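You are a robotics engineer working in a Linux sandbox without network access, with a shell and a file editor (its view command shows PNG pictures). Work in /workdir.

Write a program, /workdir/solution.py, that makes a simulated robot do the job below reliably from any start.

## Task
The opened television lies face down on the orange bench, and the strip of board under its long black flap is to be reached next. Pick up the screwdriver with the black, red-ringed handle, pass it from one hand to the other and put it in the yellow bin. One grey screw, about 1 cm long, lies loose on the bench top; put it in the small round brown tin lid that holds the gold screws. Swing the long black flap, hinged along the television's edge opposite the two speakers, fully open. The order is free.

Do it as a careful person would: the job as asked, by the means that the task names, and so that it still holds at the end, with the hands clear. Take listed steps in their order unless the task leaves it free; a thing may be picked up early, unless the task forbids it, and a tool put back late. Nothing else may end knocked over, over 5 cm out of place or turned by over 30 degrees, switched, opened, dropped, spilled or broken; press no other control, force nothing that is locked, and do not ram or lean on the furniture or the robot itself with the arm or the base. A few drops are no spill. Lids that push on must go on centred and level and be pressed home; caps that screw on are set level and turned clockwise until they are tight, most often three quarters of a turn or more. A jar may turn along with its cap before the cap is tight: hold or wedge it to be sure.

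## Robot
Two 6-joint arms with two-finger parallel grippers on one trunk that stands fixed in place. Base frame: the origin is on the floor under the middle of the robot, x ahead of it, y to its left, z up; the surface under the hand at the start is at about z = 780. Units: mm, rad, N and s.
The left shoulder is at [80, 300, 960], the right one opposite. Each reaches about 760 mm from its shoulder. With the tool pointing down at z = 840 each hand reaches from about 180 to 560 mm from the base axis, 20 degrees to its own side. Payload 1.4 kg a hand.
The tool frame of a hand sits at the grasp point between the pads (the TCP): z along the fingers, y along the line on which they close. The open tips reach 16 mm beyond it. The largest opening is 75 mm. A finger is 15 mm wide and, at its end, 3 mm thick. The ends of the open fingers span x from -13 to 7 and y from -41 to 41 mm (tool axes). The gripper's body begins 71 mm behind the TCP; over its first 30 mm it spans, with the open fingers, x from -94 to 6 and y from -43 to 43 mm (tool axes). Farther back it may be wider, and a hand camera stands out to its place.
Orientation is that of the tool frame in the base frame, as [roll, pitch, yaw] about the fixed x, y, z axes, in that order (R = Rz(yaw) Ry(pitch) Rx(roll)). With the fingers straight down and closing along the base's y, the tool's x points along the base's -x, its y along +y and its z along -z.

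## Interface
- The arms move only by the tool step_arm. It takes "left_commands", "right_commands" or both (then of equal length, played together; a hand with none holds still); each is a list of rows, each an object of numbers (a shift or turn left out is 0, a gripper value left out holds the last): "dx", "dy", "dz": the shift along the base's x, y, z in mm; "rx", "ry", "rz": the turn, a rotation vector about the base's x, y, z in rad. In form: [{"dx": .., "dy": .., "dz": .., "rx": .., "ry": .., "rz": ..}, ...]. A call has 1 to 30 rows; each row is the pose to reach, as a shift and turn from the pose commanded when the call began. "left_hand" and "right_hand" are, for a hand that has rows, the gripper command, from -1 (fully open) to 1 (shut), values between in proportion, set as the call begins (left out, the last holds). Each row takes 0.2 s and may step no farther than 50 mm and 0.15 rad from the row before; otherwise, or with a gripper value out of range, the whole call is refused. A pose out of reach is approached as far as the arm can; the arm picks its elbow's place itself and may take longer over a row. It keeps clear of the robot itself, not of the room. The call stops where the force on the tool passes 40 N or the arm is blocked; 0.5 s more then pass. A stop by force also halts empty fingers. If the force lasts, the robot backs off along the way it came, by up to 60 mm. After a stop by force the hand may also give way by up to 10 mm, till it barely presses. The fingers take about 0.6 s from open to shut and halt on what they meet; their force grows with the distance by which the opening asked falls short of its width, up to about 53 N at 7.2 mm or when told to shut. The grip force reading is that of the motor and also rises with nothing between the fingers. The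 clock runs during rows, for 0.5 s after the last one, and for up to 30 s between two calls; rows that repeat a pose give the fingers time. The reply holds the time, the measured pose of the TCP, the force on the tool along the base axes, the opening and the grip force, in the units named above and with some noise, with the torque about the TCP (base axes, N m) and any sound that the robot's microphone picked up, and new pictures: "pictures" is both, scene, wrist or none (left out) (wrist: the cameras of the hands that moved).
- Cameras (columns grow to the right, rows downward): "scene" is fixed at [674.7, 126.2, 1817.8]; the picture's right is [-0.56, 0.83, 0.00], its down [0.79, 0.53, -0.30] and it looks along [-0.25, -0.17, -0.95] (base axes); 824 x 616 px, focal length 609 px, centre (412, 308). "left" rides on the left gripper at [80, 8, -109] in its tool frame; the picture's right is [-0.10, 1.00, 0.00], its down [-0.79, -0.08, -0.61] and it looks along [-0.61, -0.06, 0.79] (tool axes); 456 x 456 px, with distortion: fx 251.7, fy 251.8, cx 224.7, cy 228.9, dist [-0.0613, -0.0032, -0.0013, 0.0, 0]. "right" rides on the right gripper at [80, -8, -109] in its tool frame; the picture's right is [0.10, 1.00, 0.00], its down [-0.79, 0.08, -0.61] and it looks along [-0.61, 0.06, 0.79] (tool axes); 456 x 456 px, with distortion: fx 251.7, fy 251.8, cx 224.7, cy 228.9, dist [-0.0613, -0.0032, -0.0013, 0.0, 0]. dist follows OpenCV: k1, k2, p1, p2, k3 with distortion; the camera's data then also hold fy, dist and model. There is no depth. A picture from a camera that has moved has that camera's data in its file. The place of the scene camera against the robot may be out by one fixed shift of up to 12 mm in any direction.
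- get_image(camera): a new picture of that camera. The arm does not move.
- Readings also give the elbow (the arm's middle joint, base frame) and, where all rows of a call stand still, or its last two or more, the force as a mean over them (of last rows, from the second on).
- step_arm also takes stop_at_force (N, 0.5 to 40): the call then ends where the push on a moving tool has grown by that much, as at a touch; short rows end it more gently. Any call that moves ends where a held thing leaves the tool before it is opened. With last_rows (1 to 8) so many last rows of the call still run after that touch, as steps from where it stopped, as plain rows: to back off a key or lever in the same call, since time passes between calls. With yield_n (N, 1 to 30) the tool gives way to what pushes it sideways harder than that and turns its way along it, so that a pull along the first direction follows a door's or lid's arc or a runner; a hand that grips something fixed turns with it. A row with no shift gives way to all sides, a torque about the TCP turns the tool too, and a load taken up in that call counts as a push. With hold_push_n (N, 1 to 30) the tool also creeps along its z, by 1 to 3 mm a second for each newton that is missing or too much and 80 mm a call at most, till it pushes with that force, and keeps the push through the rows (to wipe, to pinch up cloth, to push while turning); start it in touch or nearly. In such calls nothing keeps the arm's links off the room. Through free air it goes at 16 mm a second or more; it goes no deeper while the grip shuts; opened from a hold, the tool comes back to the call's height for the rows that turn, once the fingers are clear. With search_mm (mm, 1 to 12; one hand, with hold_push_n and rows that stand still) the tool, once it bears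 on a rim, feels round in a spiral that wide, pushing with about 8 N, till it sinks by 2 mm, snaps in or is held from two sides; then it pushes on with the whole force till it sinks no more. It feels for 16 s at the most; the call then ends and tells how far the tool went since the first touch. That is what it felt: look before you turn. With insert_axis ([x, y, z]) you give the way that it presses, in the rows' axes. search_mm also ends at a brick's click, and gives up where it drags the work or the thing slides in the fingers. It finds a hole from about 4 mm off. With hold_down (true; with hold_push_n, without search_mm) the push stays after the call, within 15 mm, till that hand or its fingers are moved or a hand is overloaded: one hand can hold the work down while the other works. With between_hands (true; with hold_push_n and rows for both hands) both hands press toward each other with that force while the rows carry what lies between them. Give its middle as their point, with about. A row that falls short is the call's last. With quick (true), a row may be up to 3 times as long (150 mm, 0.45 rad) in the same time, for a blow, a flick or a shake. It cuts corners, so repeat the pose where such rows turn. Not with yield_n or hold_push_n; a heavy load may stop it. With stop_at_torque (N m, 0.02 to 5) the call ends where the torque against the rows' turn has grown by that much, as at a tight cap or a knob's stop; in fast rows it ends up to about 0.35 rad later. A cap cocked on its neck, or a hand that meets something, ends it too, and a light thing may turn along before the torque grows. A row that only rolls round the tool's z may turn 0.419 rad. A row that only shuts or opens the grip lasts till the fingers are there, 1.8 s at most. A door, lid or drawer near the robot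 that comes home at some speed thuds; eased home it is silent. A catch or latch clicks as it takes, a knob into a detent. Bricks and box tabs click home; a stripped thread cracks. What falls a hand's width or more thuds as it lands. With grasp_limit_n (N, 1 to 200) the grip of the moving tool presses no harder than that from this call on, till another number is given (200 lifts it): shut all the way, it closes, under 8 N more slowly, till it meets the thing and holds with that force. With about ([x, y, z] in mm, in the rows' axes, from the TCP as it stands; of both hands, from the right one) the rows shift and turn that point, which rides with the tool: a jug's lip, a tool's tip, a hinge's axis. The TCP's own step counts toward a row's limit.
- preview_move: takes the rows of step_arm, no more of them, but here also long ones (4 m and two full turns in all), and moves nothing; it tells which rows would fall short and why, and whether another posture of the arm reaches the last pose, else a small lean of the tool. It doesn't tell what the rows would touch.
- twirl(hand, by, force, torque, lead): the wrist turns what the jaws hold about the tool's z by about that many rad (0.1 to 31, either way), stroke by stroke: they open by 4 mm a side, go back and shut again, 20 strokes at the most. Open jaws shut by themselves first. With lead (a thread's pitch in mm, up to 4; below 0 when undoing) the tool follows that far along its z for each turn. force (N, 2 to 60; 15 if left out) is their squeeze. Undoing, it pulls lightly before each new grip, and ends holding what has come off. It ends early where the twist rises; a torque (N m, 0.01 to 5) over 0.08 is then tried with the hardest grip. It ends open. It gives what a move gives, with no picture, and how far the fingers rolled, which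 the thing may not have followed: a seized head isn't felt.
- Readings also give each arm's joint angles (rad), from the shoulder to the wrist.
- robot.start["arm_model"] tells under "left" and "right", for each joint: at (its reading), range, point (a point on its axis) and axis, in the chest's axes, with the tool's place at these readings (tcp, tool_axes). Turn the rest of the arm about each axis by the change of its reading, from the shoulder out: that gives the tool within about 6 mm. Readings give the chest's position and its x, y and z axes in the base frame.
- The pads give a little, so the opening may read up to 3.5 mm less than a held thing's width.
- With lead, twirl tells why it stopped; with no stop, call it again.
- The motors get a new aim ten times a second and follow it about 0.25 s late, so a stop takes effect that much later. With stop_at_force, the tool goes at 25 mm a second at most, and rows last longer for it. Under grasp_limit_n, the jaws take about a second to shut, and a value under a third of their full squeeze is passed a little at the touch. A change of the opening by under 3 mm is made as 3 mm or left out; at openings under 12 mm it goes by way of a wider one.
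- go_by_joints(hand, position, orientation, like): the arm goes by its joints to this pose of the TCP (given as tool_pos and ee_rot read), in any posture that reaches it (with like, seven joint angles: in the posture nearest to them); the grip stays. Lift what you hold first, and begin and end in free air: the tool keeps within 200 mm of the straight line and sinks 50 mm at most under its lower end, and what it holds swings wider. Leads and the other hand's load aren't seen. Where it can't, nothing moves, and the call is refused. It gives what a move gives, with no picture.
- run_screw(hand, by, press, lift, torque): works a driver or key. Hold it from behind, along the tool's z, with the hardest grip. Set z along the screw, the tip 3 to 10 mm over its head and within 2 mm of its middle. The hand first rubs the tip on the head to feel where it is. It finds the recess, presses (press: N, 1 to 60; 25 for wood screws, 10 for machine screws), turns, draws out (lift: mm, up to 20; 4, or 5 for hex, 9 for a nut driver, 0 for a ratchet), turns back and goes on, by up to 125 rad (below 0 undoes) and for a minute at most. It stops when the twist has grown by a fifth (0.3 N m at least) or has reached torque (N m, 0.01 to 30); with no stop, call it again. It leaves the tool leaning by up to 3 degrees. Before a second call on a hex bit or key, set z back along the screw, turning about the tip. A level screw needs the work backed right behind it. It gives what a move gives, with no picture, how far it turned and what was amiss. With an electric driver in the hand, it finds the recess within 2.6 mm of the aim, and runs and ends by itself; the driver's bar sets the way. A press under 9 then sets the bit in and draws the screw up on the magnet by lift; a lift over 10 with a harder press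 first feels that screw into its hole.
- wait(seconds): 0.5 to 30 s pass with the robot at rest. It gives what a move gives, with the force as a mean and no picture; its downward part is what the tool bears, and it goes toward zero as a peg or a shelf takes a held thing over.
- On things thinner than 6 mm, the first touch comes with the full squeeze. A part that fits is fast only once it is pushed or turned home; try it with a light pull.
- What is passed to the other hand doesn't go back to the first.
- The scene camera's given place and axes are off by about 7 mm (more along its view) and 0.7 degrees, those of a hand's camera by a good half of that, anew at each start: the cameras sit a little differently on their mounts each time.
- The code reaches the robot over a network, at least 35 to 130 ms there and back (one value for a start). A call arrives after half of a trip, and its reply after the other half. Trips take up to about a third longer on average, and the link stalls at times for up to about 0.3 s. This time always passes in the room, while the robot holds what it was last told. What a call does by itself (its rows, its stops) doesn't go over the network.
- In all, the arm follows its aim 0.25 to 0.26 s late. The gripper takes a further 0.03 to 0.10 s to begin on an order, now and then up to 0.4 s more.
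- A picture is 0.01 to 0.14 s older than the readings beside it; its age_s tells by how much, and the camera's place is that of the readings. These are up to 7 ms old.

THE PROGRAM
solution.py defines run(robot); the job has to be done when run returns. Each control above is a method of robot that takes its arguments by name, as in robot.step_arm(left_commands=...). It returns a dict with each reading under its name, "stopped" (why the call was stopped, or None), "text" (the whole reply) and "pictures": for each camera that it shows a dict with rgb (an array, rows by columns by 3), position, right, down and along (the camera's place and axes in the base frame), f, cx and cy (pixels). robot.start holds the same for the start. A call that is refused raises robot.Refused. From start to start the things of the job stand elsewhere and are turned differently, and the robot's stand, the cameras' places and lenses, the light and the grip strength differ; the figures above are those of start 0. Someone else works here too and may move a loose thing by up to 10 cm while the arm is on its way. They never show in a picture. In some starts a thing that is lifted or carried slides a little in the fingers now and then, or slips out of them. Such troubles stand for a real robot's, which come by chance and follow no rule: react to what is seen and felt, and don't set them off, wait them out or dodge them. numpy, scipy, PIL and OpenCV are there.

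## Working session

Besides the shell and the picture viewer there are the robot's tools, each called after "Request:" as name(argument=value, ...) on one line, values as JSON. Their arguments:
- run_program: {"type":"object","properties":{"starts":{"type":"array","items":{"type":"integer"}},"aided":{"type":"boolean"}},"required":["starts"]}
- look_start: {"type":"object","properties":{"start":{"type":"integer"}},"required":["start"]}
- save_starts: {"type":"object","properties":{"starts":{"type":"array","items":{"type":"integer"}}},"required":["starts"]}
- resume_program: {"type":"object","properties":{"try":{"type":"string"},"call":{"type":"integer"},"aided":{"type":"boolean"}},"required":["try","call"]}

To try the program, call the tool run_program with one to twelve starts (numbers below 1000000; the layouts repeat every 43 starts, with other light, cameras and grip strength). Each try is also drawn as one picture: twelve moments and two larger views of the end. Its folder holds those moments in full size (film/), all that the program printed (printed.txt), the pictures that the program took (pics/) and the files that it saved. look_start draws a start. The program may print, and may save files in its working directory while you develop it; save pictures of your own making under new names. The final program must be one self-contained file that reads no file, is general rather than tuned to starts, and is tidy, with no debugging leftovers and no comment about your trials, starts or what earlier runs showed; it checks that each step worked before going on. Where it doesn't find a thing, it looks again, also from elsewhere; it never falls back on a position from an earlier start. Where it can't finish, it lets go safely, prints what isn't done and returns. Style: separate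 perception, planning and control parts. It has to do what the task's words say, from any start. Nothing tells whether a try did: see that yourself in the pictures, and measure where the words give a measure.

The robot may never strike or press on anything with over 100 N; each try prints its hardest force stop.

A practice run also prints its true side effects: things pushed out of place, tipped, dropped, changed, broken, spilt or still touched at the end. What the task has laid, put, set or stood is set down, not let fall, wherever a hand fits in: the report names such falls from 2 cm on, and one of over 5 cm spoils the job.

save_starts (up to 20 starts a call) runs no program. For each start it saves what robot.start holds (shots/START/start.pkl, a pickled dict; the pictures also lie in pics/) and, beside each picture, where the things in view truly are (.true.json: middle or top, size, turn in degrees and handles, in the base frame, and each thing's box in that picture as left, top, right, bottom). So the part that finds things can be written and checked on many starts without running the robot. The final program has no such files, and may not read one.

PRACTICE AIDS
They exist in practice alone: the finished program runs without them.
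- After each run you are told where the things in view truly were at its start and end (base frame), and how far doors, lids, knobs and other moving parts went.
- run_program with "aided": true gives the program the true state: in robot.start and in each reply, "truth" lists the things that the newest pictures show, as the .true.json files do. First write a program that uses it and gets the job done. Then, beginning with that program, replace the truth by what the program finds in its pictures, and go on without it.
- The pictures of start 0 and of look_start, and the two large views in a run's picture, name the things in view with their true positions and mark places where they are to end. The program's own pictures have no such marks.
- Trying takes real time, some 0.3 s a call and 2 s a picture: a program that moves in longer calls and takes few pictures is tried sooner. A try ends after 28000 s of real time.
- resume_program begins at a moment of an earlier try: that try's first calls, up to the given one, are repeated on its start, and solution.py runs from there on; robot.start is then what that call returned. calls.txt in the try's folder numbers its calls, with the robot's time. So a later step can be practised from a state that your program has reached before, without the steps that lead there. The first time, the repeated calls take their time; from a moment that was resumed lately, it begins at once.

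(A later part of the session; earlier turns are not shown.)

```bash
cd /workdir; cat src/c_things.py
```

```text
# =================================================================================================
# Perception: the things
# =================================================================================================

def circle(radius, z, count=24):
    return np.array([radius * heading(a) + z * UP for a in np.arange(count) * 2 * np.pi / count])


@dataclass(frozen=True)
class Sighting:
    """A pose, and what the view that shows it best makes of it."""
    pose: Pose
    clarity: float          # mean contrast along the outline, as far as that is in view
    seen: float             # share of the outline that is in view


class Shape:
    """A convex thing that lies flat and stands out by its colour."""

    corners: np.ndarray
    LEAST_CLARITY: float
    LEAST_SEEN = 0.5
    WIDTHS = (8, 4, 2)

    def likeness(self, view):
        raise NotImplementedError

    def guesses(self, view):
        raise NotImplementedError

    def all_guesses(self, views):
        return [guess for view in views for guess in self.guesses(view)]

    def fit(self, views, guesses):
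        """The best pose next to any of the guesses, from coarse to fine."""
        radius = np.linalg.norm(self.corners[:, :2], axis=1).max()
        height = guesses[0].p[2]
        images = [(view, self.likeness(view), view.free) for view in views]

        def pose(x):
            return Pose.flat([x[0], x[1], height], x[2] / radius)

        def score(x):
            corners = pose(x).apply(self.corners)
            return sum(outline.contrast(corners) for outline in outlines) / len(views)

        seeds = [np.r_[guess.p[:2], guess.yaw * radius] for guess in guesses]
        for width in self.WIDTHS:
            outlines = [Outline(*image, max(1.3, width / image[0].pixel_size(guesses[0].p)))
                        for image in images]
            peaks = sorted((climb(score, x, width) for x in seeds), key=lambda peak: -peak[1])
            seeds = [x for x, _ in peaks[:4]]
        best = pose(seeds[0])
        steps = [outline.steps(best.apply(self.corners)) for outline in outlines]
        return Sighting(best, *max((np.mean(rise * seen) / max(seen.mean(), 0.3), seen.mean())
                                   for rise, seen in steps))

    def find(self, view, expected=None):
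        """The thing's pose in a view, or None."""
        guesses = ([expected] if expected else []) + self.guesses(view)
        if not guesses:
            return None
        sighting = self.fit([view], guesses)
        good = sighting.clarity > self.LEAST_CLARITY and sighting.seen > self.LEAST_SEEN
        return sighting.pose if good else None


def stands_out(view, likeness, area, z, inside, around, yaws):
    """The pose at which the points `inside` most exceed all groups of points `around` but one."""
    image = blurred(view.sample(likeness, area.points(z)), 1.0)

    def mean_at(points, yaw):
        cells = np.round(points[:, :2] @ rotation(UP * yaw)[:2, :2].T / area.step).astype(int)
        half = abs(cells).max(0)
        kernel = np.zeros(2 * half + 1, np.float32)
        np.add.at(kernel, tuple((cells + half).T), 1 / len(cells))
        return cv2.filter2D(image, -1, kernel, borderType=cv2.BORDER_CONSTANT)

    scores = np.array([mean_at(inside, yaw) - np.sort([mean_at(g, yaw) for g in around], 0)[-2]
                       for yaw in yaws])
    turn, row, column = np.unravel_index(scores.argmax(), scores.shape)
    return area.point(row, column, z), yaws[turn]


class Bin(Shape):
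    """Its x runs along its length, towards the low end."""

    HALF_LENGTH, HALF_WIDTH, HEIGHT, WALL = 88, 62, 75, 3
    LEAST_CLARITY = 0.35
    WIDTHS = (20, 8, 3)
    corners = np.vstack([grid([-88, 0, 88], [-62, 0, 62], [0, 55]),
                         grid([-88, -36, 16, 68], [-62, 0, 62], [75])])

    def likeness(self, view):
        """Yellow, with the hole filled that its label leaves."""
        yellow = view.colours.yellow
        solid = ndimage.binary_fill_holes(cv2.dilate(np.uint8(yellow > 0.5), disc(2)))
        return np.maximum(yellow, cv2.erode(np.uint8(solid), disc(3)))

    def guesses(self, view):
        count, _, boxes, middles = cv2.connectedComponentsWithStats(view.yellow_patches)
        if count < 2:
            return []
        places = view.on_plane(middles[1:], BENCH_Z + self.HEIGHT / 2)
        sizes = boxes[1:, cv2.CC_STAT_AREA] * view.pixel_size(places) ** 2 * WORKSPACE.holds(places)
        x, y, _ = places[sizes.argmax()]
        turns = np.arange(12) * 30 * DEG
        return [Pose.flat([x, y, BENCH_Z], yaw) for yaw in turns] if sizes.max() > 5000 else []

    def find(self, view, expected=None):
        """An arm may hide part of it, so an unexpected pose must cover more yellow."""
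        pose = super().find(view, expected)
        if pose is None or expected is None or np.linalg.norm(pose.p - expected.p) < 8:
            return pose
        new, old = ((view.outline([p.apply(self.corners)], 2) & view.yellow_patches).sum()
                    for p in (pose, expected))
        return pose if new > 1.02 * old else expected


class Lid:
    """Known by the two circles of its rim and its floor; on bare wood its colour tells little."""

    RADIUS, HEIGHT = 25, 9
    FLOOR_Z = BENCH_Z + 1
    RANGE = Area(290, 760, -580, 80, 1.25)
    LEAST_ROUNDNESS = 0.4
    LEAST_GREYNESS = 0.22

    @classmethod
    def roundness(cls, view, area, z, radius):
        """For each place, how well the edges in the plane `z` follow a circle about it."""
        points = area.points(z)
        image = view.sample(np.log(view.rgb.astype(np.float32) + 15), points)
        down, across = np.gradient(blurred(image, 0.7), area.step, axis=(0, 1))
        edges = ((down + 1j * across) ** 2).sum(2) / ((down ** 2 + across ** 2).sum(2) + 0.06 ** 2)
        edges *= cv2.erode(view.sample(view.free, points), disc(2))
        half = int((radius + 4) / area.step)
        x, y = np.mgrid[-half:half + 1, -half:half + 1] * area.step
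        ring = np.exp(-(np.hypot(x, y) - radius) ** 2 / 2)
        kernel = ring / ring.sum() * np.exp(2j * np.arctan2(y, x))
        return sum(cv2.filter2D(part(edges), -1, part(kernel)) for part in (np.real, np.imag))

    @classmethod
    def rate(cls, view, area):
        colours = view.colours
        brown = band(colours.hue, 15, 70, 5) * band(colours.saturation, 0.12, 0.85, 0.08)
        brown = blurred(view.sample(brown * (1 - colours.orange * (colours.hue < 22)),
                                    area.points(cls.FLOOR_Z)), 10 / area.step)
        rim = cls.roundness(view, area, BENCH_Z + cls.HEIGHT, cls.RADIUS - 0.5)
        floor = cls.roundness(view, area, cls.FLOOR_Z, cls.RADIUS - 0.5)
        return (rim + floor) / 2 * ramp(brown, 0.1, 0.4)

    @classmethod
    def find(cls, view, area=RANGE):
        """The middle of the lid's floor, or None."""
        for _ in range(2):
            rating = cls.rate(view, area)
            place = area.point(*np.unravel_index(rating.argmax(), rating.shape), cls.FLOOR_Z)
            area = Area.around(place, 40, 0.7)
        cls.last = rating.max()
        return place if rating.max() > cls.LEAST_ROUNDNESS else None

    @classmethod
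    def greyness(cls, view, place):
        """How much the greyest spot in the lid stands out from its brown, gold and shade."""
        points = Area.around(place, cls.RADIUS + 5, 0.5).points(cls.FLOOR_Z + 4)
        inside = np.linalg.norm((points - place)[..., :2], axis=-1) < cls.RADIUS - 3
        inside &= cv2.erode(view.sample(view.free, points), disc(5)) > 0
        if not inside.any():
            return 0.0
        image = blurred(view.sample(view.rgb.astype(np.float32), points), 2)
        red, green, blue = np.log(image[inside] + 12).T
        grey = blue - red - 0.4 * np.maximum(np.median(green) - green, 0)
        return float(grey.max() - np.median(grey))


class Flap(Shape):
    """Its origin is the middle of the hinge and its y the axis; x points off the television."""

    HALF_LENGTH, WIDTH = 160, 31
    SIDE = -273                 # the y of the television's right side
    HINGE_Z = BENCH_Z + 24
    SHUT, OPEN = 15 * DEG, 145 * DEG
    RANGE = Area(450, 830, -150, 640, 3.0)
    LEAST_CLARITY = 0.25
    LEAST_SEEN = 0.35

    def __init__(self, angle=SHUT):
        self.corners = np.array([self.across(angle, radius) + y * Y_AXIS
                                 for radius in (0, self.WIDTH)
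                                 for y in np.linspace(-self.HALF_LENGTH, self.HALF_LENGTH, 5)])

    @staticmethod
    def across(angle, radius):
        """A point beside the hinge; the angle is 0 when level over the television."""
        return radius * np.array([-np.cos(angle), 0, np.sin(angle)])

    @classmethod
    def aligned(cls, view, pose):
        """The pose slid along the hinge till the television's grey side is where it is seen."""
        slides = np.arange(-70, 71)
        points = pose.apply(grid(np.arange(-280, -20, 4), cls.SIDE + slides, [-5]))
        colour = view.sample(view.colours.saturation, points.reshape(-1, len(slides), 3)).mean(0)
        fall = -ndimage.gaussian_filter1d(colour, 2, order=1)
        return pose.shifted(pose.R[:, 1] * slides[fall.argmax()] * (fall.max() > 0.03))

    @classmethod
    def is_open(cls, view, pose):
        """When open, it hides the cloth that lies behind the television."""
        points = pose.apply([cls.across(cls.OPEN, radius) + grid([0], range(-150, 151, 5), [0])
                             for radius in (20, 23, 26)])
        seen = view.sample(view.free, points).sum()
        cloth = view.sample(view.colours.teal * view.free, points).sum()
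        note('flap seen', seen, cloth)
        return cloth < 0.3 * seen

    def likeness(self, view):
        red, green, _ = cv2.split(blurred(view.rgb.astype(np.float32), 0.7) + 8)
        neutral = ramp(red / green, 0.65, 0.9) * ramp(-red / green, -1.6, -1.3)
        return neutral * ramp(-view.colours.brightness, -0.7, -0.45)

    def guesses(self, view):
        along = np.arange(-150, 151, 6)
        ends = [grid([-8, 0, 8], side * np.array([168, 174])) for side in (-1, 1)]
        sides = [grid([u], half) for u in (-34, 26) for half in np.split(along[1:], 2)]
        place, yaw = stands_out(view, self.likeness(view) * view.free, self.RANGE, self.HINGE_Z + 4,
                                grid([-8, 0, 8], along), ends + sides, np.arange(-24, 25, 3) * DEG)
        hinge = place + heading(yaw) * self.WIDTH / 2
        return [Pose.flat([*hinge[:2], self.HINGE_Z], yaw)]


class Screwdriver:
    """Known by the red rings of its black handle. Its x runs from the butt to the tip."""

    LENGTH, HANDLE, RADIUS = 129, 89, 9.5
    THINNEST = 13                       # of the parts of the handle that give a safe hold
    RINGS = np.array([2.0, 32.5, 55.0, 87.5])
    RING_RADII = np.array([8.0, 7.7, 5.3, 5.6])
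    RING_FACES = np.array([0, 0, 0, 1.06])      # red facing the tip, against red facing outward
    BLACK = np.array([12.0, 22.0, 43.0, 66.0, 76.0])
    PIECES = [grid([0, HANDLE], [-9.5, 9.5], [-9.5, 9.5]), grid([HANDLE, LENGTH], [-2, 2], [-2, 2])]

    @staticmethod
    def pose(butt, direction):
        x = unit(direction)
        y = unit(np.cross(UP, x))
        return Pose(np.array(butt, float), np.array([x, y, np.cross(x, y)]).T)

    @classmethod
    def ring_pixels(cls, view, pose):
        """Where the middles of the rings' visible parts are seen."""
        axis = pose.R[:, 0]
        middles = pose.p + np.outer(cls.RINGS, axis)
        ahead = (view.pose.p - middles) @ axis
        outward = view.pose.p - middles - np.outer(ahead, axis)
        face = cls.RING_FACES * np.maximum(ahead, 0)
        shift = outward * (cls.RING_RADII * np.pi / 4)[:, None] + np.outer(1.5 * face, axis)
        return view.project(middles + shift / (np.linalg.norm(outward, axis=1) + face)[:, None])

    @staticmethod
    def red_spots(view, whole=True):
        """Column, row and length of each red spot; with `whole`, of those wholly in view."""
        red = view.colours.red
        labels, count = ndimage.label(red > 0.3)
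        hidden = cv2.dilate(1 - view.free, disc(1), borderValue=1) * whole
        index = np.arange(1, count + 1)
        sizes = ndimage.sum(red, labels, index)
        index = index[(sizes > 1) & (sizes < 1500) & (ndimage.sum(hidden, labels, index) == 0)]
        members, spots = ndimage.value_indices(labels, ignore_value=0), []
        for label in index:
            pixels, weights = np.array(members[label][::-1]), red[members[label]]
            spread = np.linalg.eigvalsh(np.cov(pixels, aweights=weights, bias=True))[1]
            spots.append([*np.average(pixels, 1, weights), np.sqrt(12 * spread + 1)])
        return np.reshape(spots, (-1, 3))

    @classmethod
    def paired(cls, view, pose, spots, reach):
        """Indices of the rings that have a red spot within `reach` mm, and those spots."""
        if not len(spots):
            return np.zeros(0, int), spots
        gaps, nearest = cKDTree(spots[:, :2]).query(cls.ring_pixels(view, pose))
        rings = np.flatnonzero(gaps * view.pixel_size(pose.p) < reach)
        return rings, spots[nearest[rings]]

    @classmethod
    def find(cls, view, height):
        """The pose of the screwdriver if it lies level at about this height, else None.

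        Of the two inner rings, the one nearer to the butt is the wider.
        """
        spots = cls.red_spots(view)
        if len(spots) < 3:
            return None
        places = view.on_plane(spots[:, :2], height + 5) - 5 * UP
        wide = spots[:, 2] * view.pixel_size(places) > 1.3 * cls.RING_RADII[2]
        dark = ramp(-view.colours.brightness, -0.6, -0.4)
        best, least_miss = None, 2.5
        for i, j in permutations(np.flatnonzero(wide & WORKSPACE.holds(places)), 2):
            span = places[j] - places[i]
            spaced = 0.75 < np.linalg.norm(span) / (cls.RINGS[2] - cls.RINGS[1]) < 1.3
            if not (spaced and 0.98 < spots[i, 2] / spots[j, 2] < 1.8):
                continue
            pose = cls.pose(places[i] - unit(span) * cls.RINGS[1], span)
            if len(cls.paired(view, pose, spots, 11)[0]) < 3:
                continue
            pose = cls.fit([view], pose, [20, 20, 12, 20, 3])
            rings, seen = cls.paired(view, pose, spots, 11)
            black = view.sample(dark, pose.apply(np.outer(cls.BLACK, X_AXIS))[None], 1.0).mean()
            if len(rings) < 3 or black < 0.7:
                continue
            miss = np.linalg.norm(cls.ring_pixels(view, pose)[rings] - seen[:, :2], axis=1).mean()
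            if miss < least_miss:
                best, least_miss = pose, miss
        return best

    @classmethod
    def fit(cls, views, guess, slack, whole=True):
        """Refines a pose by the rings that the views show.

        `slack` is how far it may be off: along the guess's three axes, and by how much the
        handle's two ends may differ along its y and z.
        """
        pairs = [(view, *cls.paired(view, guess, cls.red_spots(view, whole), 11)) for view in views]

        def pose(x):
            half = np.r_[cls.HANDLE, x[3:]] / 2
            middle = x[:3] + X_AXIS * cls.HANDLE / 2
            return cls.pose(guess.apply(middle - half), guess.R @ half)

        def misses(x):
            return np.concatenate([(cls.ring_pixels(view, pose(x))[rings] - spots[:, :2]).ravel()
                                   for view, rings, spots in pairs] + [x / slack])

        return pose(optimize.least_squares(misses, np.zeros(5), loss="soft_l1").x)

    @classmethod
    def track(cls, view, guess, slack):
        """The pose near `guess`, though it may have slid lengthwise, that a view shows; or None."""
        spots, best, best_score = cls.red_spots(view, whole=False), None, 0.9
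        for slide in (0, -9, 9, -18, 18):
            pose = cls.fit([view], guess.shifted(slide * guess.R[:, 0]), slack, whole=False)
            rings, seen = cls.paired(view, pose, spots, 4)
            misses = np.linalg.norm(cls.ring_pixels(view, pose)[rings] - seen[:, :2], axis=1)
            turned = np.linalg.norm(pose.R[:, 0] - guess.R[:, 0])
            moved = np.linalg.norm(pose.p - guess.p) + 50 * turned
            score = np.sum(1 / (1 + misses ** 2 / 9)) - moved / 40
            if score > best_score:
                best, best_score = pose, score
                cls.last = (rings, misses.round(1), round(moved, 1))
        return best


def nearest_cloth(view, place):
    """The point of the cloth next to a place on the bench, or None if that is far."""
    points = Area.around(place, 35, 1.0).points(BENCH_Z)
    cloth = points[view.sample(view.colours.teal, points) > 0.5]
    return min(cloth, key=lambda point: np.linalg.norm(point - place), default=None)


def consensus(values, weights):
    """A weighted median along the first axis; zero where nothing has weight."""
    order = np.argsort(values, 0)
    values = np.take_along_axis(values, order, 0)
    totals = np.take_along_axis(np.broadcast_to(weights, values.shape), order, 0).cumsum(0)
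    middles = [np.take_along_axis(values, (totals >= share * totals[-1]).argmax(0)[None], 0)[0]
               for share in (0.4, 0.6)]
    return np.mean(middles, 0) * (totals[-1] > 0)


@dataclass(frozen=True)
class Speck:
    """A small grey spot on the bench: the screw if it stands proud, else a mark in the paint."""
    place: np.ndarray
    strength: float
    views: int
    bare: float             # share of the bench's own colours around it
    relief: float

    LIKELY, SURE = 0.01, 0.1

    @property
    def merit(self):
        proud = band(self.place[2] - BENCH_Z, 3, 10, 1.5)
        return (self.strength * (0.1 + proud) * (0.1 + 0.9 * ramp(self.relief, 0.01, 0.06))
                * ramp(self.views, 0.5, 3) * ramp(self.bare, 0.4, 0.9))


class Screw:
    """The loose grey screw, which is only a few pixels wide."""

    LENGTH, HEAD_HEIGHT = 10, 5
    SIZE = 2.1                  # scale of the spot that its head makes
    HEIGHTS = BENCH_Z + np.arange(-3, 13.0)

    @classmethod
    def spottiness(cls, view, area, z):
        """Round spots that are greyer, but not much lighter, than what is around them."""
        red, _, blue = cv2.split(np.log(view.rgb.astype(np.float32) + 12))
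        points = area.points(z)
        grey = blurred(view.sample(blue - 1.4 * red, points), cls.SIZE / area.step)
        slopes = np.gradient(grey, area.step)
        (xx, xy), (_, yy) = (np.gradient(slope, area.step) for slope in slopes)
        return cls.SIZE ** 2 * (-(xx + yy) / 2 - np.hypot((xx - yy) / 2, xy))

    @classmethod
    def weight(cls, view, area, z, hiding):
        """How much a view tells about each place: nothing where it is hidden, little from afar."""
        points = area.points(z)
        hidden = view.outline(hiding, 2) | view.yellow_patches | np.uint8(view.colours.teal > 0.5)
        free = view.sample(view.free & ~hidden, points)
        return cv2.erode(free, disc(5 / area.step)) / view.pixel_size(points) ** 2

    @classmethod
    def specks(cls, views, area, hiding, allowed, count=16):
        """The strongest spots in an area, each at the height at which the views agree on it."""
        z = BENCH_Z + 6
        weights = np.array([cls.weight(view, area, z, hiding) for view in views])
        spots = consensus(np.array([cls.spottiness(view, area, z) for view in views]), weights)
        spots *= ramp((weights > 0).sum(0), 0.5, 3) * allowed(area.points(z))
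        rows, columns = np.nonzero((spots == cv2.dilate(spots, disc(5 / area.step))) & (spots > 0))
        strongest = np.argsort(-spots[rows, columns])[:count]
        return [cls.examine([view for view, w in zip(views, weights[:, row, column]) if w],
                            area.point(row, column, z))
                for row, column in zip(rows[strongest], columns[strongest])]

    @classmethod
    def spot(cls, view, expected, reach):
        """Place and strength of the strongest spot within `reach` of the expected place."""
        area = Area.around(expected, reach + 9, 0.4)
        points = area.points(expected[2])
        apart = np.linalg.norm(points - expected, axis=-1)
        cloth = cv2.dilate(view.sample(view.colours.teal, points), disc(4 / area.step)) > 0.5
        spots = cls.spottiness(view, area, expected[2]) * (apart < reach) * ~cloth
        return points[np.unravel_index(spots.argmax(), spots.shape)], float(spots.max())

    @classmethod
    def relief(cls, views, weights, place):
        """How much more the views differ about the bench behind a spot than about that around."""
        points, patches = Area.around(place, 20, 0.5).points(BENCH_Z), []
        for view in views:
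            patch = view.sample(np.log(view.rgb.astype(np.float32) + 12), points)
            blur = np.sqrt(max(4 - view.pixel_size(place) ** 2, 0.4))
            patches.append(blurred(patch, blur) - cv2.medianBlur(np.uint8(40 * patch), 41) / 40)
        excess = []
        for view, odd in zip(views, np.linalg.norm(patches - np.median(patches, 0), axis=-1)):
            apart = np.linalg.norm(points - view.on_plane(view.project(place), BENCH_Z), axis=-1)
            outward = odd.ravel()[apart.argsort(None)]
            excess.append(outward[:100].mean() - np.percentile(outward[600:1800], 75))
        return float(np.average(excess, weights=weights))

    @classmethod
    def examine(cls, views, place):
        """The speck next to `place`, with all that tells a screw from a mark."""
        area = Area.around(place, 14, 0.5)
        weights = np.array([view.pixel_size(place) ** -2 for view in views])
        spots = np.array([[cls.spottiness(view, area, z) for z in cls.HEIGHTS] for view in views])
        spots = spots[:, :, 16:-16, 16:-16]
        stack = np.average(np.sqrt(np.maximum(spots, 0)), 0, weights)
        level, row, column = np.unravel_index(stack.argmax(), stack.shape)
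        place = area.point(row + 16, column + 16, cls.HEIGHTS[level])
        around = (np.vstack([circle(7, BENCH_Z), circle(10, BENCH_Z)]) + place * [1, 1, 0])[None]
        bare = np.max([view.sample(view.colours.bench, around)[0] for view in views], 0).mean()
        strength = float(consensus(spots[:, level, row, column], weights))
        return Speck(place, strength, len(views), float(bare), cls.relief(views, weights, place))
```

```bash
cd /workdir; cat src/f_job.py
```

```text
# =================================================================================================
# The job
# =================================================================================================

def note(*words):
    print(*words)


class Step:
    """A part of the job. Each attempt goes on from whatever state the last one left."""

    UNDONE: str
    ATTEMPTS = 8
    MOVED = 12.0                # a thing found this far from its known place has been moved

    def __init__(self, rig, layout):
        self.rig, self.layout = rig, layout
        self.left, self.right = rig.arms
        self.failures = 0

    def attempt(self):
        raise NotImplementedError

    def run(self):
        """Whether the step got done. The hands end empty either way."""
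        while self.failures < self.ATTEMPTS:
            if succeeds(self.attempt):
                return True
            self.failures += 1
            succeeds(self.recover)
        for arm in self.rig.arms:
            if arm.holding:
                succeeds(self.let_go, arm)
        return False

    def recover(self):
        for arm in self.rig.arms:
            if not arm.holding:
                if arm.shut:
                    arm.grip(15)
                if arm.pose.tip[2] < SAFE_Z - 6:
                    self.back_off(arm, 30)
                self.rise(arm)

    def resting_pose(self, arm):
        """A tool pose in which the load lies on a free spot."""
        return arm.pose

    def let_go(self, arm):
        """Sets the load down on a free spot, or failing that on whatever is beneath it."""
        succeeds(lambda: self.travel(arm, self.resting_pose(arm).shifted(15 * UP), LADEN_Z))
        arm.touch_down(arm.pose.tip[2] - BENCH_Z + 10)
        arm.grip(arm.opening + 12)
        self.rise(arm)

    def back_off(self, arm, distance):
        arm.move(arm.pose.shifted(-distance * arm.pose.R[:, 2]), 50, learn=False)

    def rise(self, arm, height=SAFE_Z):
        if arm.pose.tip[2] < height - 6:
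            arm.move(arm.pose.at_height(height), 90)

    def travel(self, arm, goal, height=SAFE_Z):
        self.rise(arm, height)
        arm.move(goal.at_height(max(height, goal.tip[2])))
        if goal.tip[2] < height - 1:
            arm.move(goal, 90)

    def hover(self, arm, point, turn=0.0, height=SAFE_Z):
        """Takes a picture with the fingers above `point`."""
        height = max(height, LADEN_Z) if arm.load else height
        self.travel(arm, hover_pose(arm, np.array([*point[:2], height]), turn * DEG), height)
        return arm.look()

    def park(self, arm):
        side = 1 if arm is self.left else -1
        pose = Pose(np.array([260.0, side * 470, 990]), hand_axes(side * 40 * DEG))
        if np.linalg.norm(arm.pose.p - pose.p) > 30:
            self.travel(arm, pose)

    def bench_row(self, depth):
        """Points to hover over, along the bare part of the bench, `depth` mm behind its front."""
        return [(self.rig.map.front + depth, y) for y in (-40, -140, -240, -340)]

    def fresh_angle(self):
        """A turn of the hand that differs from attempt to attempt, to see things from elsewhere."""
        return (0, 35, -35)[self.failures % 3]

    def looks(self, arm, points):
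        """Views one after the other: the scene camera's, then the hand's from above the points."""
        yield self.rig.look()
        for point in points:
            yield self.hover(arm, point, self.fresh_angle())

    def update_flap(self, scene):
        known = self.layout.flap
        self.layout.flap = Flap.aligned(scene, Flap().find(scene, known) or known)

    def update_bin(self, view):
        pose = Bin().find(view, self.layout.bin)
        if pose is not None:
            self.layout.bin = pose
        return pose is not None

    def update_lid(self, view):
        place = Lid.find(view)
        if place is not None:
            self.layout.lid = place
        return place is not None

    def seek(self, update, name):
        """Looks over the bench till `update` has found its thing."""
        points = self.bench_row(100) + self.bench_row(230)[::-1]
        if not any(map(update, self.looks(self.right, points))):
            raise Trouble(f"the {name} is nowhere to be seen")

    def check_bin_stays(self):
        before = self.layout.bin
        self.update_bin(self.rig.look())
        if np.linalg.norm(self.layout.bin.p - before.p) > self.MOVED:
            raise Trouble("the bin has been moved")


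class Survey(Step):
    """Ties both hands' cameras to the map and finds the large things."""

    UNDONE = "the bench could not be surveyed, so nothing is done"
    ATTEMPTS = 3
    SPOTS = {"left": [(450, 250, 0), (450, 120, 45), (560, 200, -15), (470, 50, 60)],
             "right": [(490, -40, -10), (420, -20, 15), (520, -120, 25), (430, -100, -35)]}

    def attempt(self):
        for arm in self.rig.arms:
            self.park(arm)
        self.rig.look()
        for arm in self.rig.arms:
            if arm.side not in self.rig.map.calibrated:
                for x, y, turn in self.SPOTS[arm.side]:
                    self.hover(arm, (x, y), turn, SAFE_Z + 20)
                self.rig.map.calibrate(arm.side)
                self.park(arm)
        scene = self.rig.look()
        self.layout.flap = Flap.aligned(scene, Flap().find(scene) or self.seek_flap(scene))
        if not self.update_bin(scene):
            self.seek(self.update_bin, "bin")
        self.update_lid(scene)
        note('layout', self.layout.flap.p, self.layout.bin.p, self.layout.lid, self.left.error / DEG, self.right.error / DEG)

    def seek_flap(self, scene):
        views = [self.hover(self.left, (610, y), self.fresh_angle(), SAFE_Z + 90)
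                 for y in (170, 370)]
        self.park(self.left)
        views.append(scene)
        sighting = Flap().fit(views, Flap().all_guesses(views))
        if sighting.clarity < Flap.LEAST_CLARITY / 2:
            raise Trouble("the flap is nowhere to be seen")
        return sighting.pose


class ScrewStep(Step):
    """The right hand pinches the screw from above and sets it down in the middle of the lid."""

    UNDONE = "the grey screw is not in the tin lid"
    ATTEMPTS = 10
    OPENING, RELEASE = 20, 13
    OVER_GOLD = 8               # this far over the lid's floor the fingers clear its screws
    CARRY_Z = BENCH_Z + 28

    def __init__(self, rig, layout):
        super().__init__(rig, layout)
        self.arm = self.right
        self.tried = []                 # the places of the specks that the hand went for
        self.taken_at = None            # the tool pose in which it was last picked up

    def attempt(self):
        if self.layout.lid is None:
            self.seek(self.update_lid, "lid")
        if not self.arm.holding:
            if self.taken_at and self.is_in_lid():
                return
            self.pick(self.search())
        self.put()
        if not self.is_in_lid():
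            raise Trouble("the screw is not seen in the lid")

    def search(self):
        """The likeliest speck on the bench. Doubtful ones get a closer look from two sides."""
        rows = [self.bench_row(50), self.bench_row(160)[::-1], self.bench_row(260)]
        views = [self.hover(self.arm, point, self.fresh_angle())
                 for row in rows[:2 + self.failures % 2] for point in row]
        scene = self.rig.look()
        self.update_flap(self.rig.map.overview)
        self.update_bin(scene)
        self.update_lid(scene)
        best, visited = self.likeliest(views), []
        while best.merit < Speck.SURE and len(visited) < 4 and not self.count_near(best, visited):
            visited.append(best.place)
            views += [self.hover(self.arm, best.place + aside * Y_AXIS, turn)
                      for aside, turn in ((-35, -30), (35, 30))]
            best = self.likeliest(views)
        if best.merit < Speck.LIKELY / (1 + self.failures / 3):
            raise Trouble("the screw is nowhere to be seen")
        return best

    def likeliest(self, views):
        specks = Screw.specks(views, Area(self.rig.map.front, 720, -540, 80, 1.0),
                              [self.layout.bin.apply(Bin.corners)], self.layout.on_open_bench)
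        note('specks', *[f"{s.place.round()} s{s.strength:.3f} v{s.views} r{s.relief:.2f} {s.merit:.3f};" for s in sorted(specks, key=lambda s: -s.merit)[:3]])
        if not specks:
            raise Trouble("the screw is nowhere to be seen")
        return max(specks, key=lambda s: s.merit * 0.6 ** self.count_near(s, self.tried))

    @staticmethod
    def count_near(speck, places):
        return sum(np.linalg.norm((speck.place - place)[:2]) < 6 for place in places)

    def plan_grasp(self, place):
        blocks, cloth = self.layout.blocks(), nearest_cloth(self.rig.map.overview, place)
        if cloth is not None:
            blocks.append(Block.behind(cloth, place, BENCH_Z + 6))
        options = pinch_options(self.arm, place - UP, self.OPENING, 4)
        return best_pose(self.arm, options, Body(self.OPENING), blocks, self.layout.bin_walls())

    def pick(self, speck):
        arm, place = self.arm, np.array([*speck.place[:2], BENCH_Z + Screw.HEAD_HEIGHT])
        self.tried.append(place)
        grasp = self.plan_grasp(place)
        note('grasp', grasp.tip, grasp.R[:, 2], grasp.yaw / DEG, nearest_cloth(self.rig.map.overview, place))
        arm.grip(self.OPENING)
        self.travel(arm, grasp.at_height(SAFE_Z))
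        self.check_bin_stays()
        arm.move(grasp.shifted(50 * UP), 90)
        for height, reach in ((22, 8), (10, 5)):
            seen, strength = Screw.spot(arm.look(), place, reach)
            note('aim', arm.pose.tip, seen, round(strength, 3))
            if strength < 0.3 * speck.strength:
                raise Trouble("the screw is not where it was seen")
            grasp, place = grasp.shifted(seen - place), seen
            arm.move(grasp.shifted(height * UP), 60)
        if not arm.touch_down(20, grasp.tip):
            raise Trouble("the fingers did not find the bench")
        note('in tool', arm.pose.local(place), 'lowest', arm.pose.tip[2] + Body(self.OPENING).lowest(arm.pose.R))
        if self.failures:               # it may lie on its side by now, lower than it stood
            arm.grip(self.RELEASE)
            arm.nudge(-3 * UP)
        arm.grip(0)
        note('opening', arm.opening)
        if not (arm.holding and arm.opening < Screw.LENGTH):
            arm.grip(self.OPENING)
            raise Trouble("the fingers shut beside the screw")
        self.taken_at = arm.pose
        arm.move(arm.pose.shifted(22 * UP), 40, learn=False)

    def put(self):
        arm, layout = self.arm, self.layout
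        self.update_bin(self.rig.look())
        body = Body(self.RELEASE)
        options = pinch_options(arm, layout.lid + (self.OVER_GOLD + 2) * UP, self.RELEASE, 2)
        release = best_pose(arm, options, body, layout.blocks(with_lid=False), layout.bin_walls())
        height = travel_height(body, arm.pose, release, layout.blocks(), self.CARRY_Z)
        note('release', release.tip, release.R[:, 2], release.yaw / DEG, height)
        self.travel(arm, release.at_height(height), height)
        self.check_bin_stays()
        for rise in (16, 7):
            if not arm.holding:
                raise Trouble("the screw has slipped out")
            expected, layout.lid = layout.lid, None
            found = self.update_lid(arm.look())
            if not found or np.linalg.norm(layout.lid - expected) > 2 * self.MOVED:
                raise Trouble("the lid is not where it was seen")
            note('lid', layout.lid, Lid.last, arm.opening)
            release = release.shifted(layout.lid - expected)
            arm.move(release.shifted(rise * UP), 50)
        arm.creep(release.tip, -UP, arm.TOUCH_STEP)
        note('at', arm.pose.tip - release.tip)
        if not arm.holding or np.linalg.norm(arm.pose.tip - release.tip) > 7:
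            raise Trouble("the screw did not get down into the lid")
        arm.grip(self.RELEASE)
        arm.move(arm.pose.shifted(40 * UP), 50)

    def is_in_lid(self):
        for turn in (None, 30, -30):
            if turn is None and np.linalg.norm(self.arm.pose.tip - self.layout.lid) < 70:
                view = self.arm.look()
            else:
                view = self.hover(self.arm, self.layout.lid, turn or 0)
            if self.update_lid(view):
                strength = Lid.greyness(view, self.layout.lid)
                note('grey in lid', round(strength, 3))
                if strength > Lid.LEAST_GREYNESS:
                    return True
        return False

    def resting_pose(self, arm):
        return self.taken_at


class ScrewdriverStep(Step):
    """The left hand picks it up by one end of its handle, and the right hand takes the other."""

    UNDONE = "the screwdriver is not in the yellow bin"
    OPENING, TAKING, RELEASE = 34, 42, 28
    BUTT, WAIST, NECK = 16, 44, 70      # places to hold it, from its butt
    LYING = [10, 10, 3, 10, 3]          # how far its pose may be off (see Screwdriver.fit)
    HELD = [8, 1.5, 5, 1.5, 15]
    OFFERED = [4, 4, 4, 3, 3]

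    def __init__(self, rig, layout):
        super().__init__(rig, layout)
        self.held = None                # its pose in the frame of the tool that holds it
        self.passed = False

    def attempt(self):
        if not (self.left.holding or self.right.holding):
            arm = self.right if self.passed else self.left
            pose = self.locate(arm)
            if self.passed and self.is_in_bin(pose):
                return
            self.pick(arm, pose)
        if self.left.holding and self.held.R[0, 0] < 0:
            self.let_go(self.left)
            raise Trouble("the screwdriver had to be turned round")
        if self.left.holding:
            self.hand_over()
        self.park(self.left)
        self.put()
        pose = self.spot(self.right.look())
        if pose is None or not self.is_in_bin(pose):
            raise Trouble("the screwdriver is not seen in the bin")

    def is_in_bin(self, pose):
        note('lies', self.layout.bin.local(pose.apply([[0, 0, 0], [Screwdriver.LENGTH, 0, 0]])).ravel())
        return self.layout.in_bin(pose.apply([[5, 0, 0], [Screwdriver.HANDLE, 0, 0]])).all()

    def spot(self, view):
        """Its pose, if this view shows it lying on the television or on the bench."""
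        for floor in (Layout.TELEVISION_TOP, BENCH_Z):
            pose = Screwdriver.find(view, floor + Screwdriver.RADIUS)
            if pose is not None:
                middle = pose.apply(self.WAIST * X_AXIS)
                ray = middle - view.pose.p
                rise = self.layout.floor_at(middle) + Screwdriver.RADIUS - middle[2]
                return pose.shifted(ray * rise / ray[2])
        return None

    def locate(self, arm):
        """Its pose as the hand's camera sees it."""
        for other in self.rig.arms:
            self.park(other)
        scene = self.rig.look()
        self.update_flap(scene)
        self.update_bin(scene)
        self.update_lid(scene)
        rough = self.spot(scene)
        points = [rough.apply(self.WAIST * X_AXIS) + 20 * X_AXIS] if rough else []
        points += [self.layout.flap.apply([across, -220, 0]) for across in (-220, -110)]
        if arm is self.right:
            points += [self.layout.bin.p] + self.bench_row(100) + self.bench_row(230)[::-1]
        for point in points:
            pose = self.spot(self.hover(arm, point, self.fresh_angle()))
            if pose is not None:
                return pose
        raise Trouble("the screwdriver is nowhere to be seen")

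    def hold(self, arm, held):
        self.held = held
        arm.load = [held.apply(piece) for piece in Screwdriver.PIECES]

    def clasp(self, arm, pose):
        """Shuts the fingers on the handle, which comes to lie midway between them."""
        held = arm.pose.inverse() @ pose
        arm.grip(0)
        note('  clasp', held.p, arm.opening)
        least = Screwdriver.THINNEST - min(self.failures, 3)
        if not least < arm.opening < 2.5 * Screwdriver.RADIUS:
            arm.grip(self.TAKING)
            raise Trouble("the fingers missed the screwdriver's handle")
        self.hold(arm, Screwdriver.pose(held.p * [1, 0, 1], held.R[:, 0] * [1, 0, 1]))

    def inspect(self, arm):
        """Looks how it sits in the fingers."""
        seen = Screwdriver.track(arm.look(register=False).from_tool(), self.held, self.HELD)
        note('  inspect', arm.opening, self.held.p, seen and (seen.p, seen.R[:, 0] * 57.3, Screwdriver.last))
        if not arm.holding:
            raise Trouble("the screwdriver has slipped out")
        self.hold(arm, seen or self.held)

    def pick(self, arm, pose):
        stations = {1: self.NECK, -1: self.WAIST} if self.passed else {1: self.BUTT, -1: self.NECK}
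        grasp = best_pose(arm, handle_options(arm, pose, stations), Body(self.OPENING),
                          self.layout.blocks())
        note('sd', pose.p, pose.yaw / DEG, 'grasp', grasp.tip, grasp.R[:, 2], grasp.yaw / DEG)
        arm.grip(self.OPENING)
        self.travel(arm, grasp.at_height(SAFE_Z))
        views = []
        for rise in (35, 10):
            views.append(arm.look())
            seen = Screwdriver.track(views[-1], pose, self.LYING)
            if seen is None or np.linalg.norm((seen.p - pose.p)[:2]) > self.MOVED:
                raise Trouble("the screwdriver is not where it was seen")
            seen = Screwdriver.fit(views, seen, self.LYING)
            note('  seen', seen.p, seen.yaw / DEG, seen.R[2, 0] / DEG)
            grasp, pose = seen @ pose.inverse() @ grasp, seen
            arm.move(grasp.shifted(rise * UP), 60)
        arm.creep(grasp.tip, -UP, 3)
        note('  at', arm.pose.tip - grasp.tip)
        if arm.pose.tip[2] > grasp.tip[2] + 4:
            raise Trouble("the fingers did not get down beside the screwdriver")
        self.clasp(arm, pose)
        arm.move(arm.pose.shifted(30 * UP), 50)
        self.inspect(arm)

    def hand_over(self):
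        giver, taker = self.left, self.right
        if not taker.holding:
            plan = Handover.plan(giver, taker, self.layout, self.held, self.NECK)
            height = travel_height(Body(giver.opening, giver.load), giver.pose, plan.giver,
                                   self.layout.blocks(), plan.giver.tip[2])
            note('handover', plan.giver.tip, plan.giver.R[:, 2], plan.taker_axes[:, 2], height)
            self.travel(giver, plan.giver, height)
            self.inspect(giver)
            try:
                self.take(self.NECK, plan.taker_axes)
            except Trouble:
                self.back_off(taker, 60)
                self.park(taker)
                raise
        self.passed = True
        giver.grip(self.OPENING)
        self.back_off(giver, 60)

    def take(self, station, axes):
        giver, taker = self.left, self.right
        offered = giver.pose @ self.held
        depth = 10 + 3 * min(self.failures, 2)
        taker.grip(self.TAKING)
        self.travel(taker, handle_grasp(offered, station, axes, -55))
        for beyond in (-18, depth, depth):
            pose = Screwdriver.track(taker.look(register=False), offered, self.OFFERED)
            note('  offered', offered.p, pose and (pose.p - offered.p, pose.R[:, 0] * 57.3, Screwdriver.last))
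            if pose is None or not giver.holding:
                raise Trouble("the right hand does not see the screwdriver in the left")
            taker.settle(handle_grasp(pose, station, axes, beyond), 2.5)
        self.clasp(taker, pose)

    def plan_release(self):
        arm, layout = self.right, self.layout
        body = Body(self.RELEASE, arm.load)
        options = bin_options(arm, layout.bin, self.held, body)
        release = best_pose(arm, options, body, layout.blocks())
        note('release', release.tip, release.R[:, 2], release.yaw / DEG, body.clearance(release, layout.blocks()))
        return release, max(BENCH_Z + Bin.HEIGHT + 20 - body.lowest(release.R), arm.pose.tip[2])

    def get_over_bin(self):
        """Follows the bin till the hand's camera sees it where it is expected."""
        arm, layout = self.right, self.layout
        self.update_bin(self.rig.look())
        for _ in range(3):
            release, height = self.plan_release()
            self.travel(arm, release.at_height(height), max(height, LADEN_Z))
            self.inspect(arm)
            expected, views = layout.bin, [arm.look(), self.rig.look()]
            sighting = Bin().fit(views, [expected] + Bin().all_guesses(views))
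            note('bin', expected.p, expected.yaw / DEG, sighting.pose.p, sighting.pose.yaw / DEG, sighting.clarity, sighting.seen)
            if sighting.clarity < Bin.LEAST_CLARITY:
                self.seek(self.update_bin, "bin")
                continue
            layout.bin = sighting.pose
            if np.linalg.norm(layout.bin.p - expected.p) < self.MOVED:
                return
        raise Trouble("the bin is not where it was seen")

    def put(self):
        arm = self.right
        self.inspect(arm)
        self.get_over_bin()
        release, height = self.plan_release()
        arm.move(release.at_height(height), 60)
        arm.move(release.shifted(12 * UP), 60)
        arm.touch_down(24)
        note('set down', arm.pose.tip - release.tip, (arm.pose @ self.held).p)
        if not arm.holding or arm.pose.tip[2] > release.tip[2] + 15:
            raise Trouble("the screwdriver did not get down into the bin")
        arm.grip(self.RELEASE)
        self.rise(arm)

    def resting_pose(self, arm):
        body = Body(self.OPENING, arm.load)
        options = resting_options(arm, self.layout.free_spots(), self.held, body)
        return best_pose(arm, options, body, self.layout.blocks())


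class FlapStep(Step):
    """The left hand, tilted, slips its lower fingertip under the flap and sweeps it round."""

    UNDONE = "the flap is not fully open"
    ATTEMPTS = 4
    OPENING = 24
    STATION = 50                        # along the hinge, clear of the ribbon cable
    RADIUS = 22
    BACK = Layout.TELEVISION_TOP - Flap.HINGE_Z
    ENTRIES = (7.5, 6.0, 9.0, 7.5)      # heights over the television's back, one for each attempt

    def __init__(self, rig, layout):
        super().__init__(rig, layout)
        self.arm = self.left
        self.level = 0.0                # how much higher the television is than it was seen
        self.touched = False

    def attempt(self):
        if not self.touched:
            self.locate()
        self.feel_level()
        try:
            self.slip_under()
            self.sweep()
        finally:
            self.back_off(self.arm, 30)
            self.rise(self.arm)
        flap = self.layout.flap
        if not Flap.is_open(self.hover(self.arm, flap.apply([15, 0, 0])), flap):
            raise Trouble("the flap is not seen open")

    def locate(self):
        for arm in self.rig.arms:
            self.park(arm)
        scene = self.rig.look()
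        self.update_flap(scene)
        rough = self.layout.flap
        views = [self.hover(self.arm, rough.apply([-30, along, 0])) for along in (-90, 110)]
        sighting = Flap().fit(views + [scene], [rough])
        note('flap', self.layout.flap.p, rough.p, '->', sighting.pose.p, sighting.pose.yaw / DEG, sighting.clarity, sighting.seen)
        self.layout.flap = Flap.aligned(scene, sighting.pose)

    def hook(self, across, height):
        """The tool pose with the lower fingertip at this place beside the hinge."""
        flap = self.layout.flap
        axes = hand_axes(flap.yaw - 90 * DEG, 0, 45 * DEG)
        fingertip = flap.apply([across, self.STATION, height + self.level])
        return Pose.of_tip(fingertip + axes[:, 1] * (self.OPENING / 2 + 1.2), axes)

    def fingertip(self):
        """Where the lower fingertip is, in the flap's axes, from its place on the hinge."""
        return (self.arm.pose.tip - self.hook(0, 0).tip) @ self.layout.flap.R

    def feel_level(self):
        arm = self.arm
        arm.grip(self.OPENING)
        self.travel(arm, self.hook(-58, self.BACK + 30))
        arm.look()
        arm.move(self.hook(-58, self.BACK + 12), 40)
        if not arm.touch_down(22):
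            raise Trouble("the finger did not find the television's back")
        arm.look()
        excess = self.fingertip()[2] - 1 - self.BACK
        note('level', excess, self.fingertip())
        if abs(excess) > 6:
            raise Trouble("the finger stopped short of the television's back")
        self.level += excess

    def slip_under(self):
        arm, outward = self.arm, self.layout.flap.R[:, 0]
        height = self.BACK + self.ENTRIES[self.failures]
        arm.move(self.hook(-54, height), 40)
        arm.creep(self.hook(-40, height).tip, outward, 4)
        arm.look()
        note('in', self.fingertip())
        if not arm.creep(self.hook(-self.RADIUS, height).tip, outward, 3):
            raise Trouble("the finger did not get under the flap")

    def sweep(self):
        """Goes round the hinge, then straight down till the flap's stop holds the finger back."""
        self.touched, angle, stalls = True, -np.inf, 0
        for _ in range(40):
            x, _, z = now = self.fingertip()
            before, angle = angle, np.pi / 2 + np.arctan2(x, z)
            stalls = stalls + 1 if angle - before < 2 * DEG else 0
            if angle > Flap.OPEN - 11 * DEG and stalls >= (2 if angle > Flap.OPEN else 4):
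                note('arc', angle / DEG, np.hypot(x, z))
                return
            if angle > Flap.OPEN + 33 * DEG or stalls > 7:
                break
            ahead = Flap.across(angle + 13 * DEG, self.RADIUS + 3 * ramp(angle / DEG, 50, 110))
            if angle < 120 * DEG:
                self.arm.nudge(self.layout.flap.R @ (ahead - now))
            else:
                stalls += not succeeds(self.arm.nudge, -3 * UP)
        note('arc', angle / DEG, np.hypot(x, z))
        raise Trouble("the finger did not meet the flap's stop")


def run(robot):
    rig, layout = Rig(robot), Layout()
    survey = Survey(rig, layout)
    undone = [survey]
    if survey.run():
        steps = [kind(rig, layout) for kind in (ScrewStep, ScrewdriverStep, FlapStep)]
        undone = [step for step in steps if not step.run()]
    for arm in rig.arms:
        succeeds(survey.park, arm)
    for step in undone:
        print(f"Not done: {step.UNDONE}.")
    if not undone:
        print("Done.")
```

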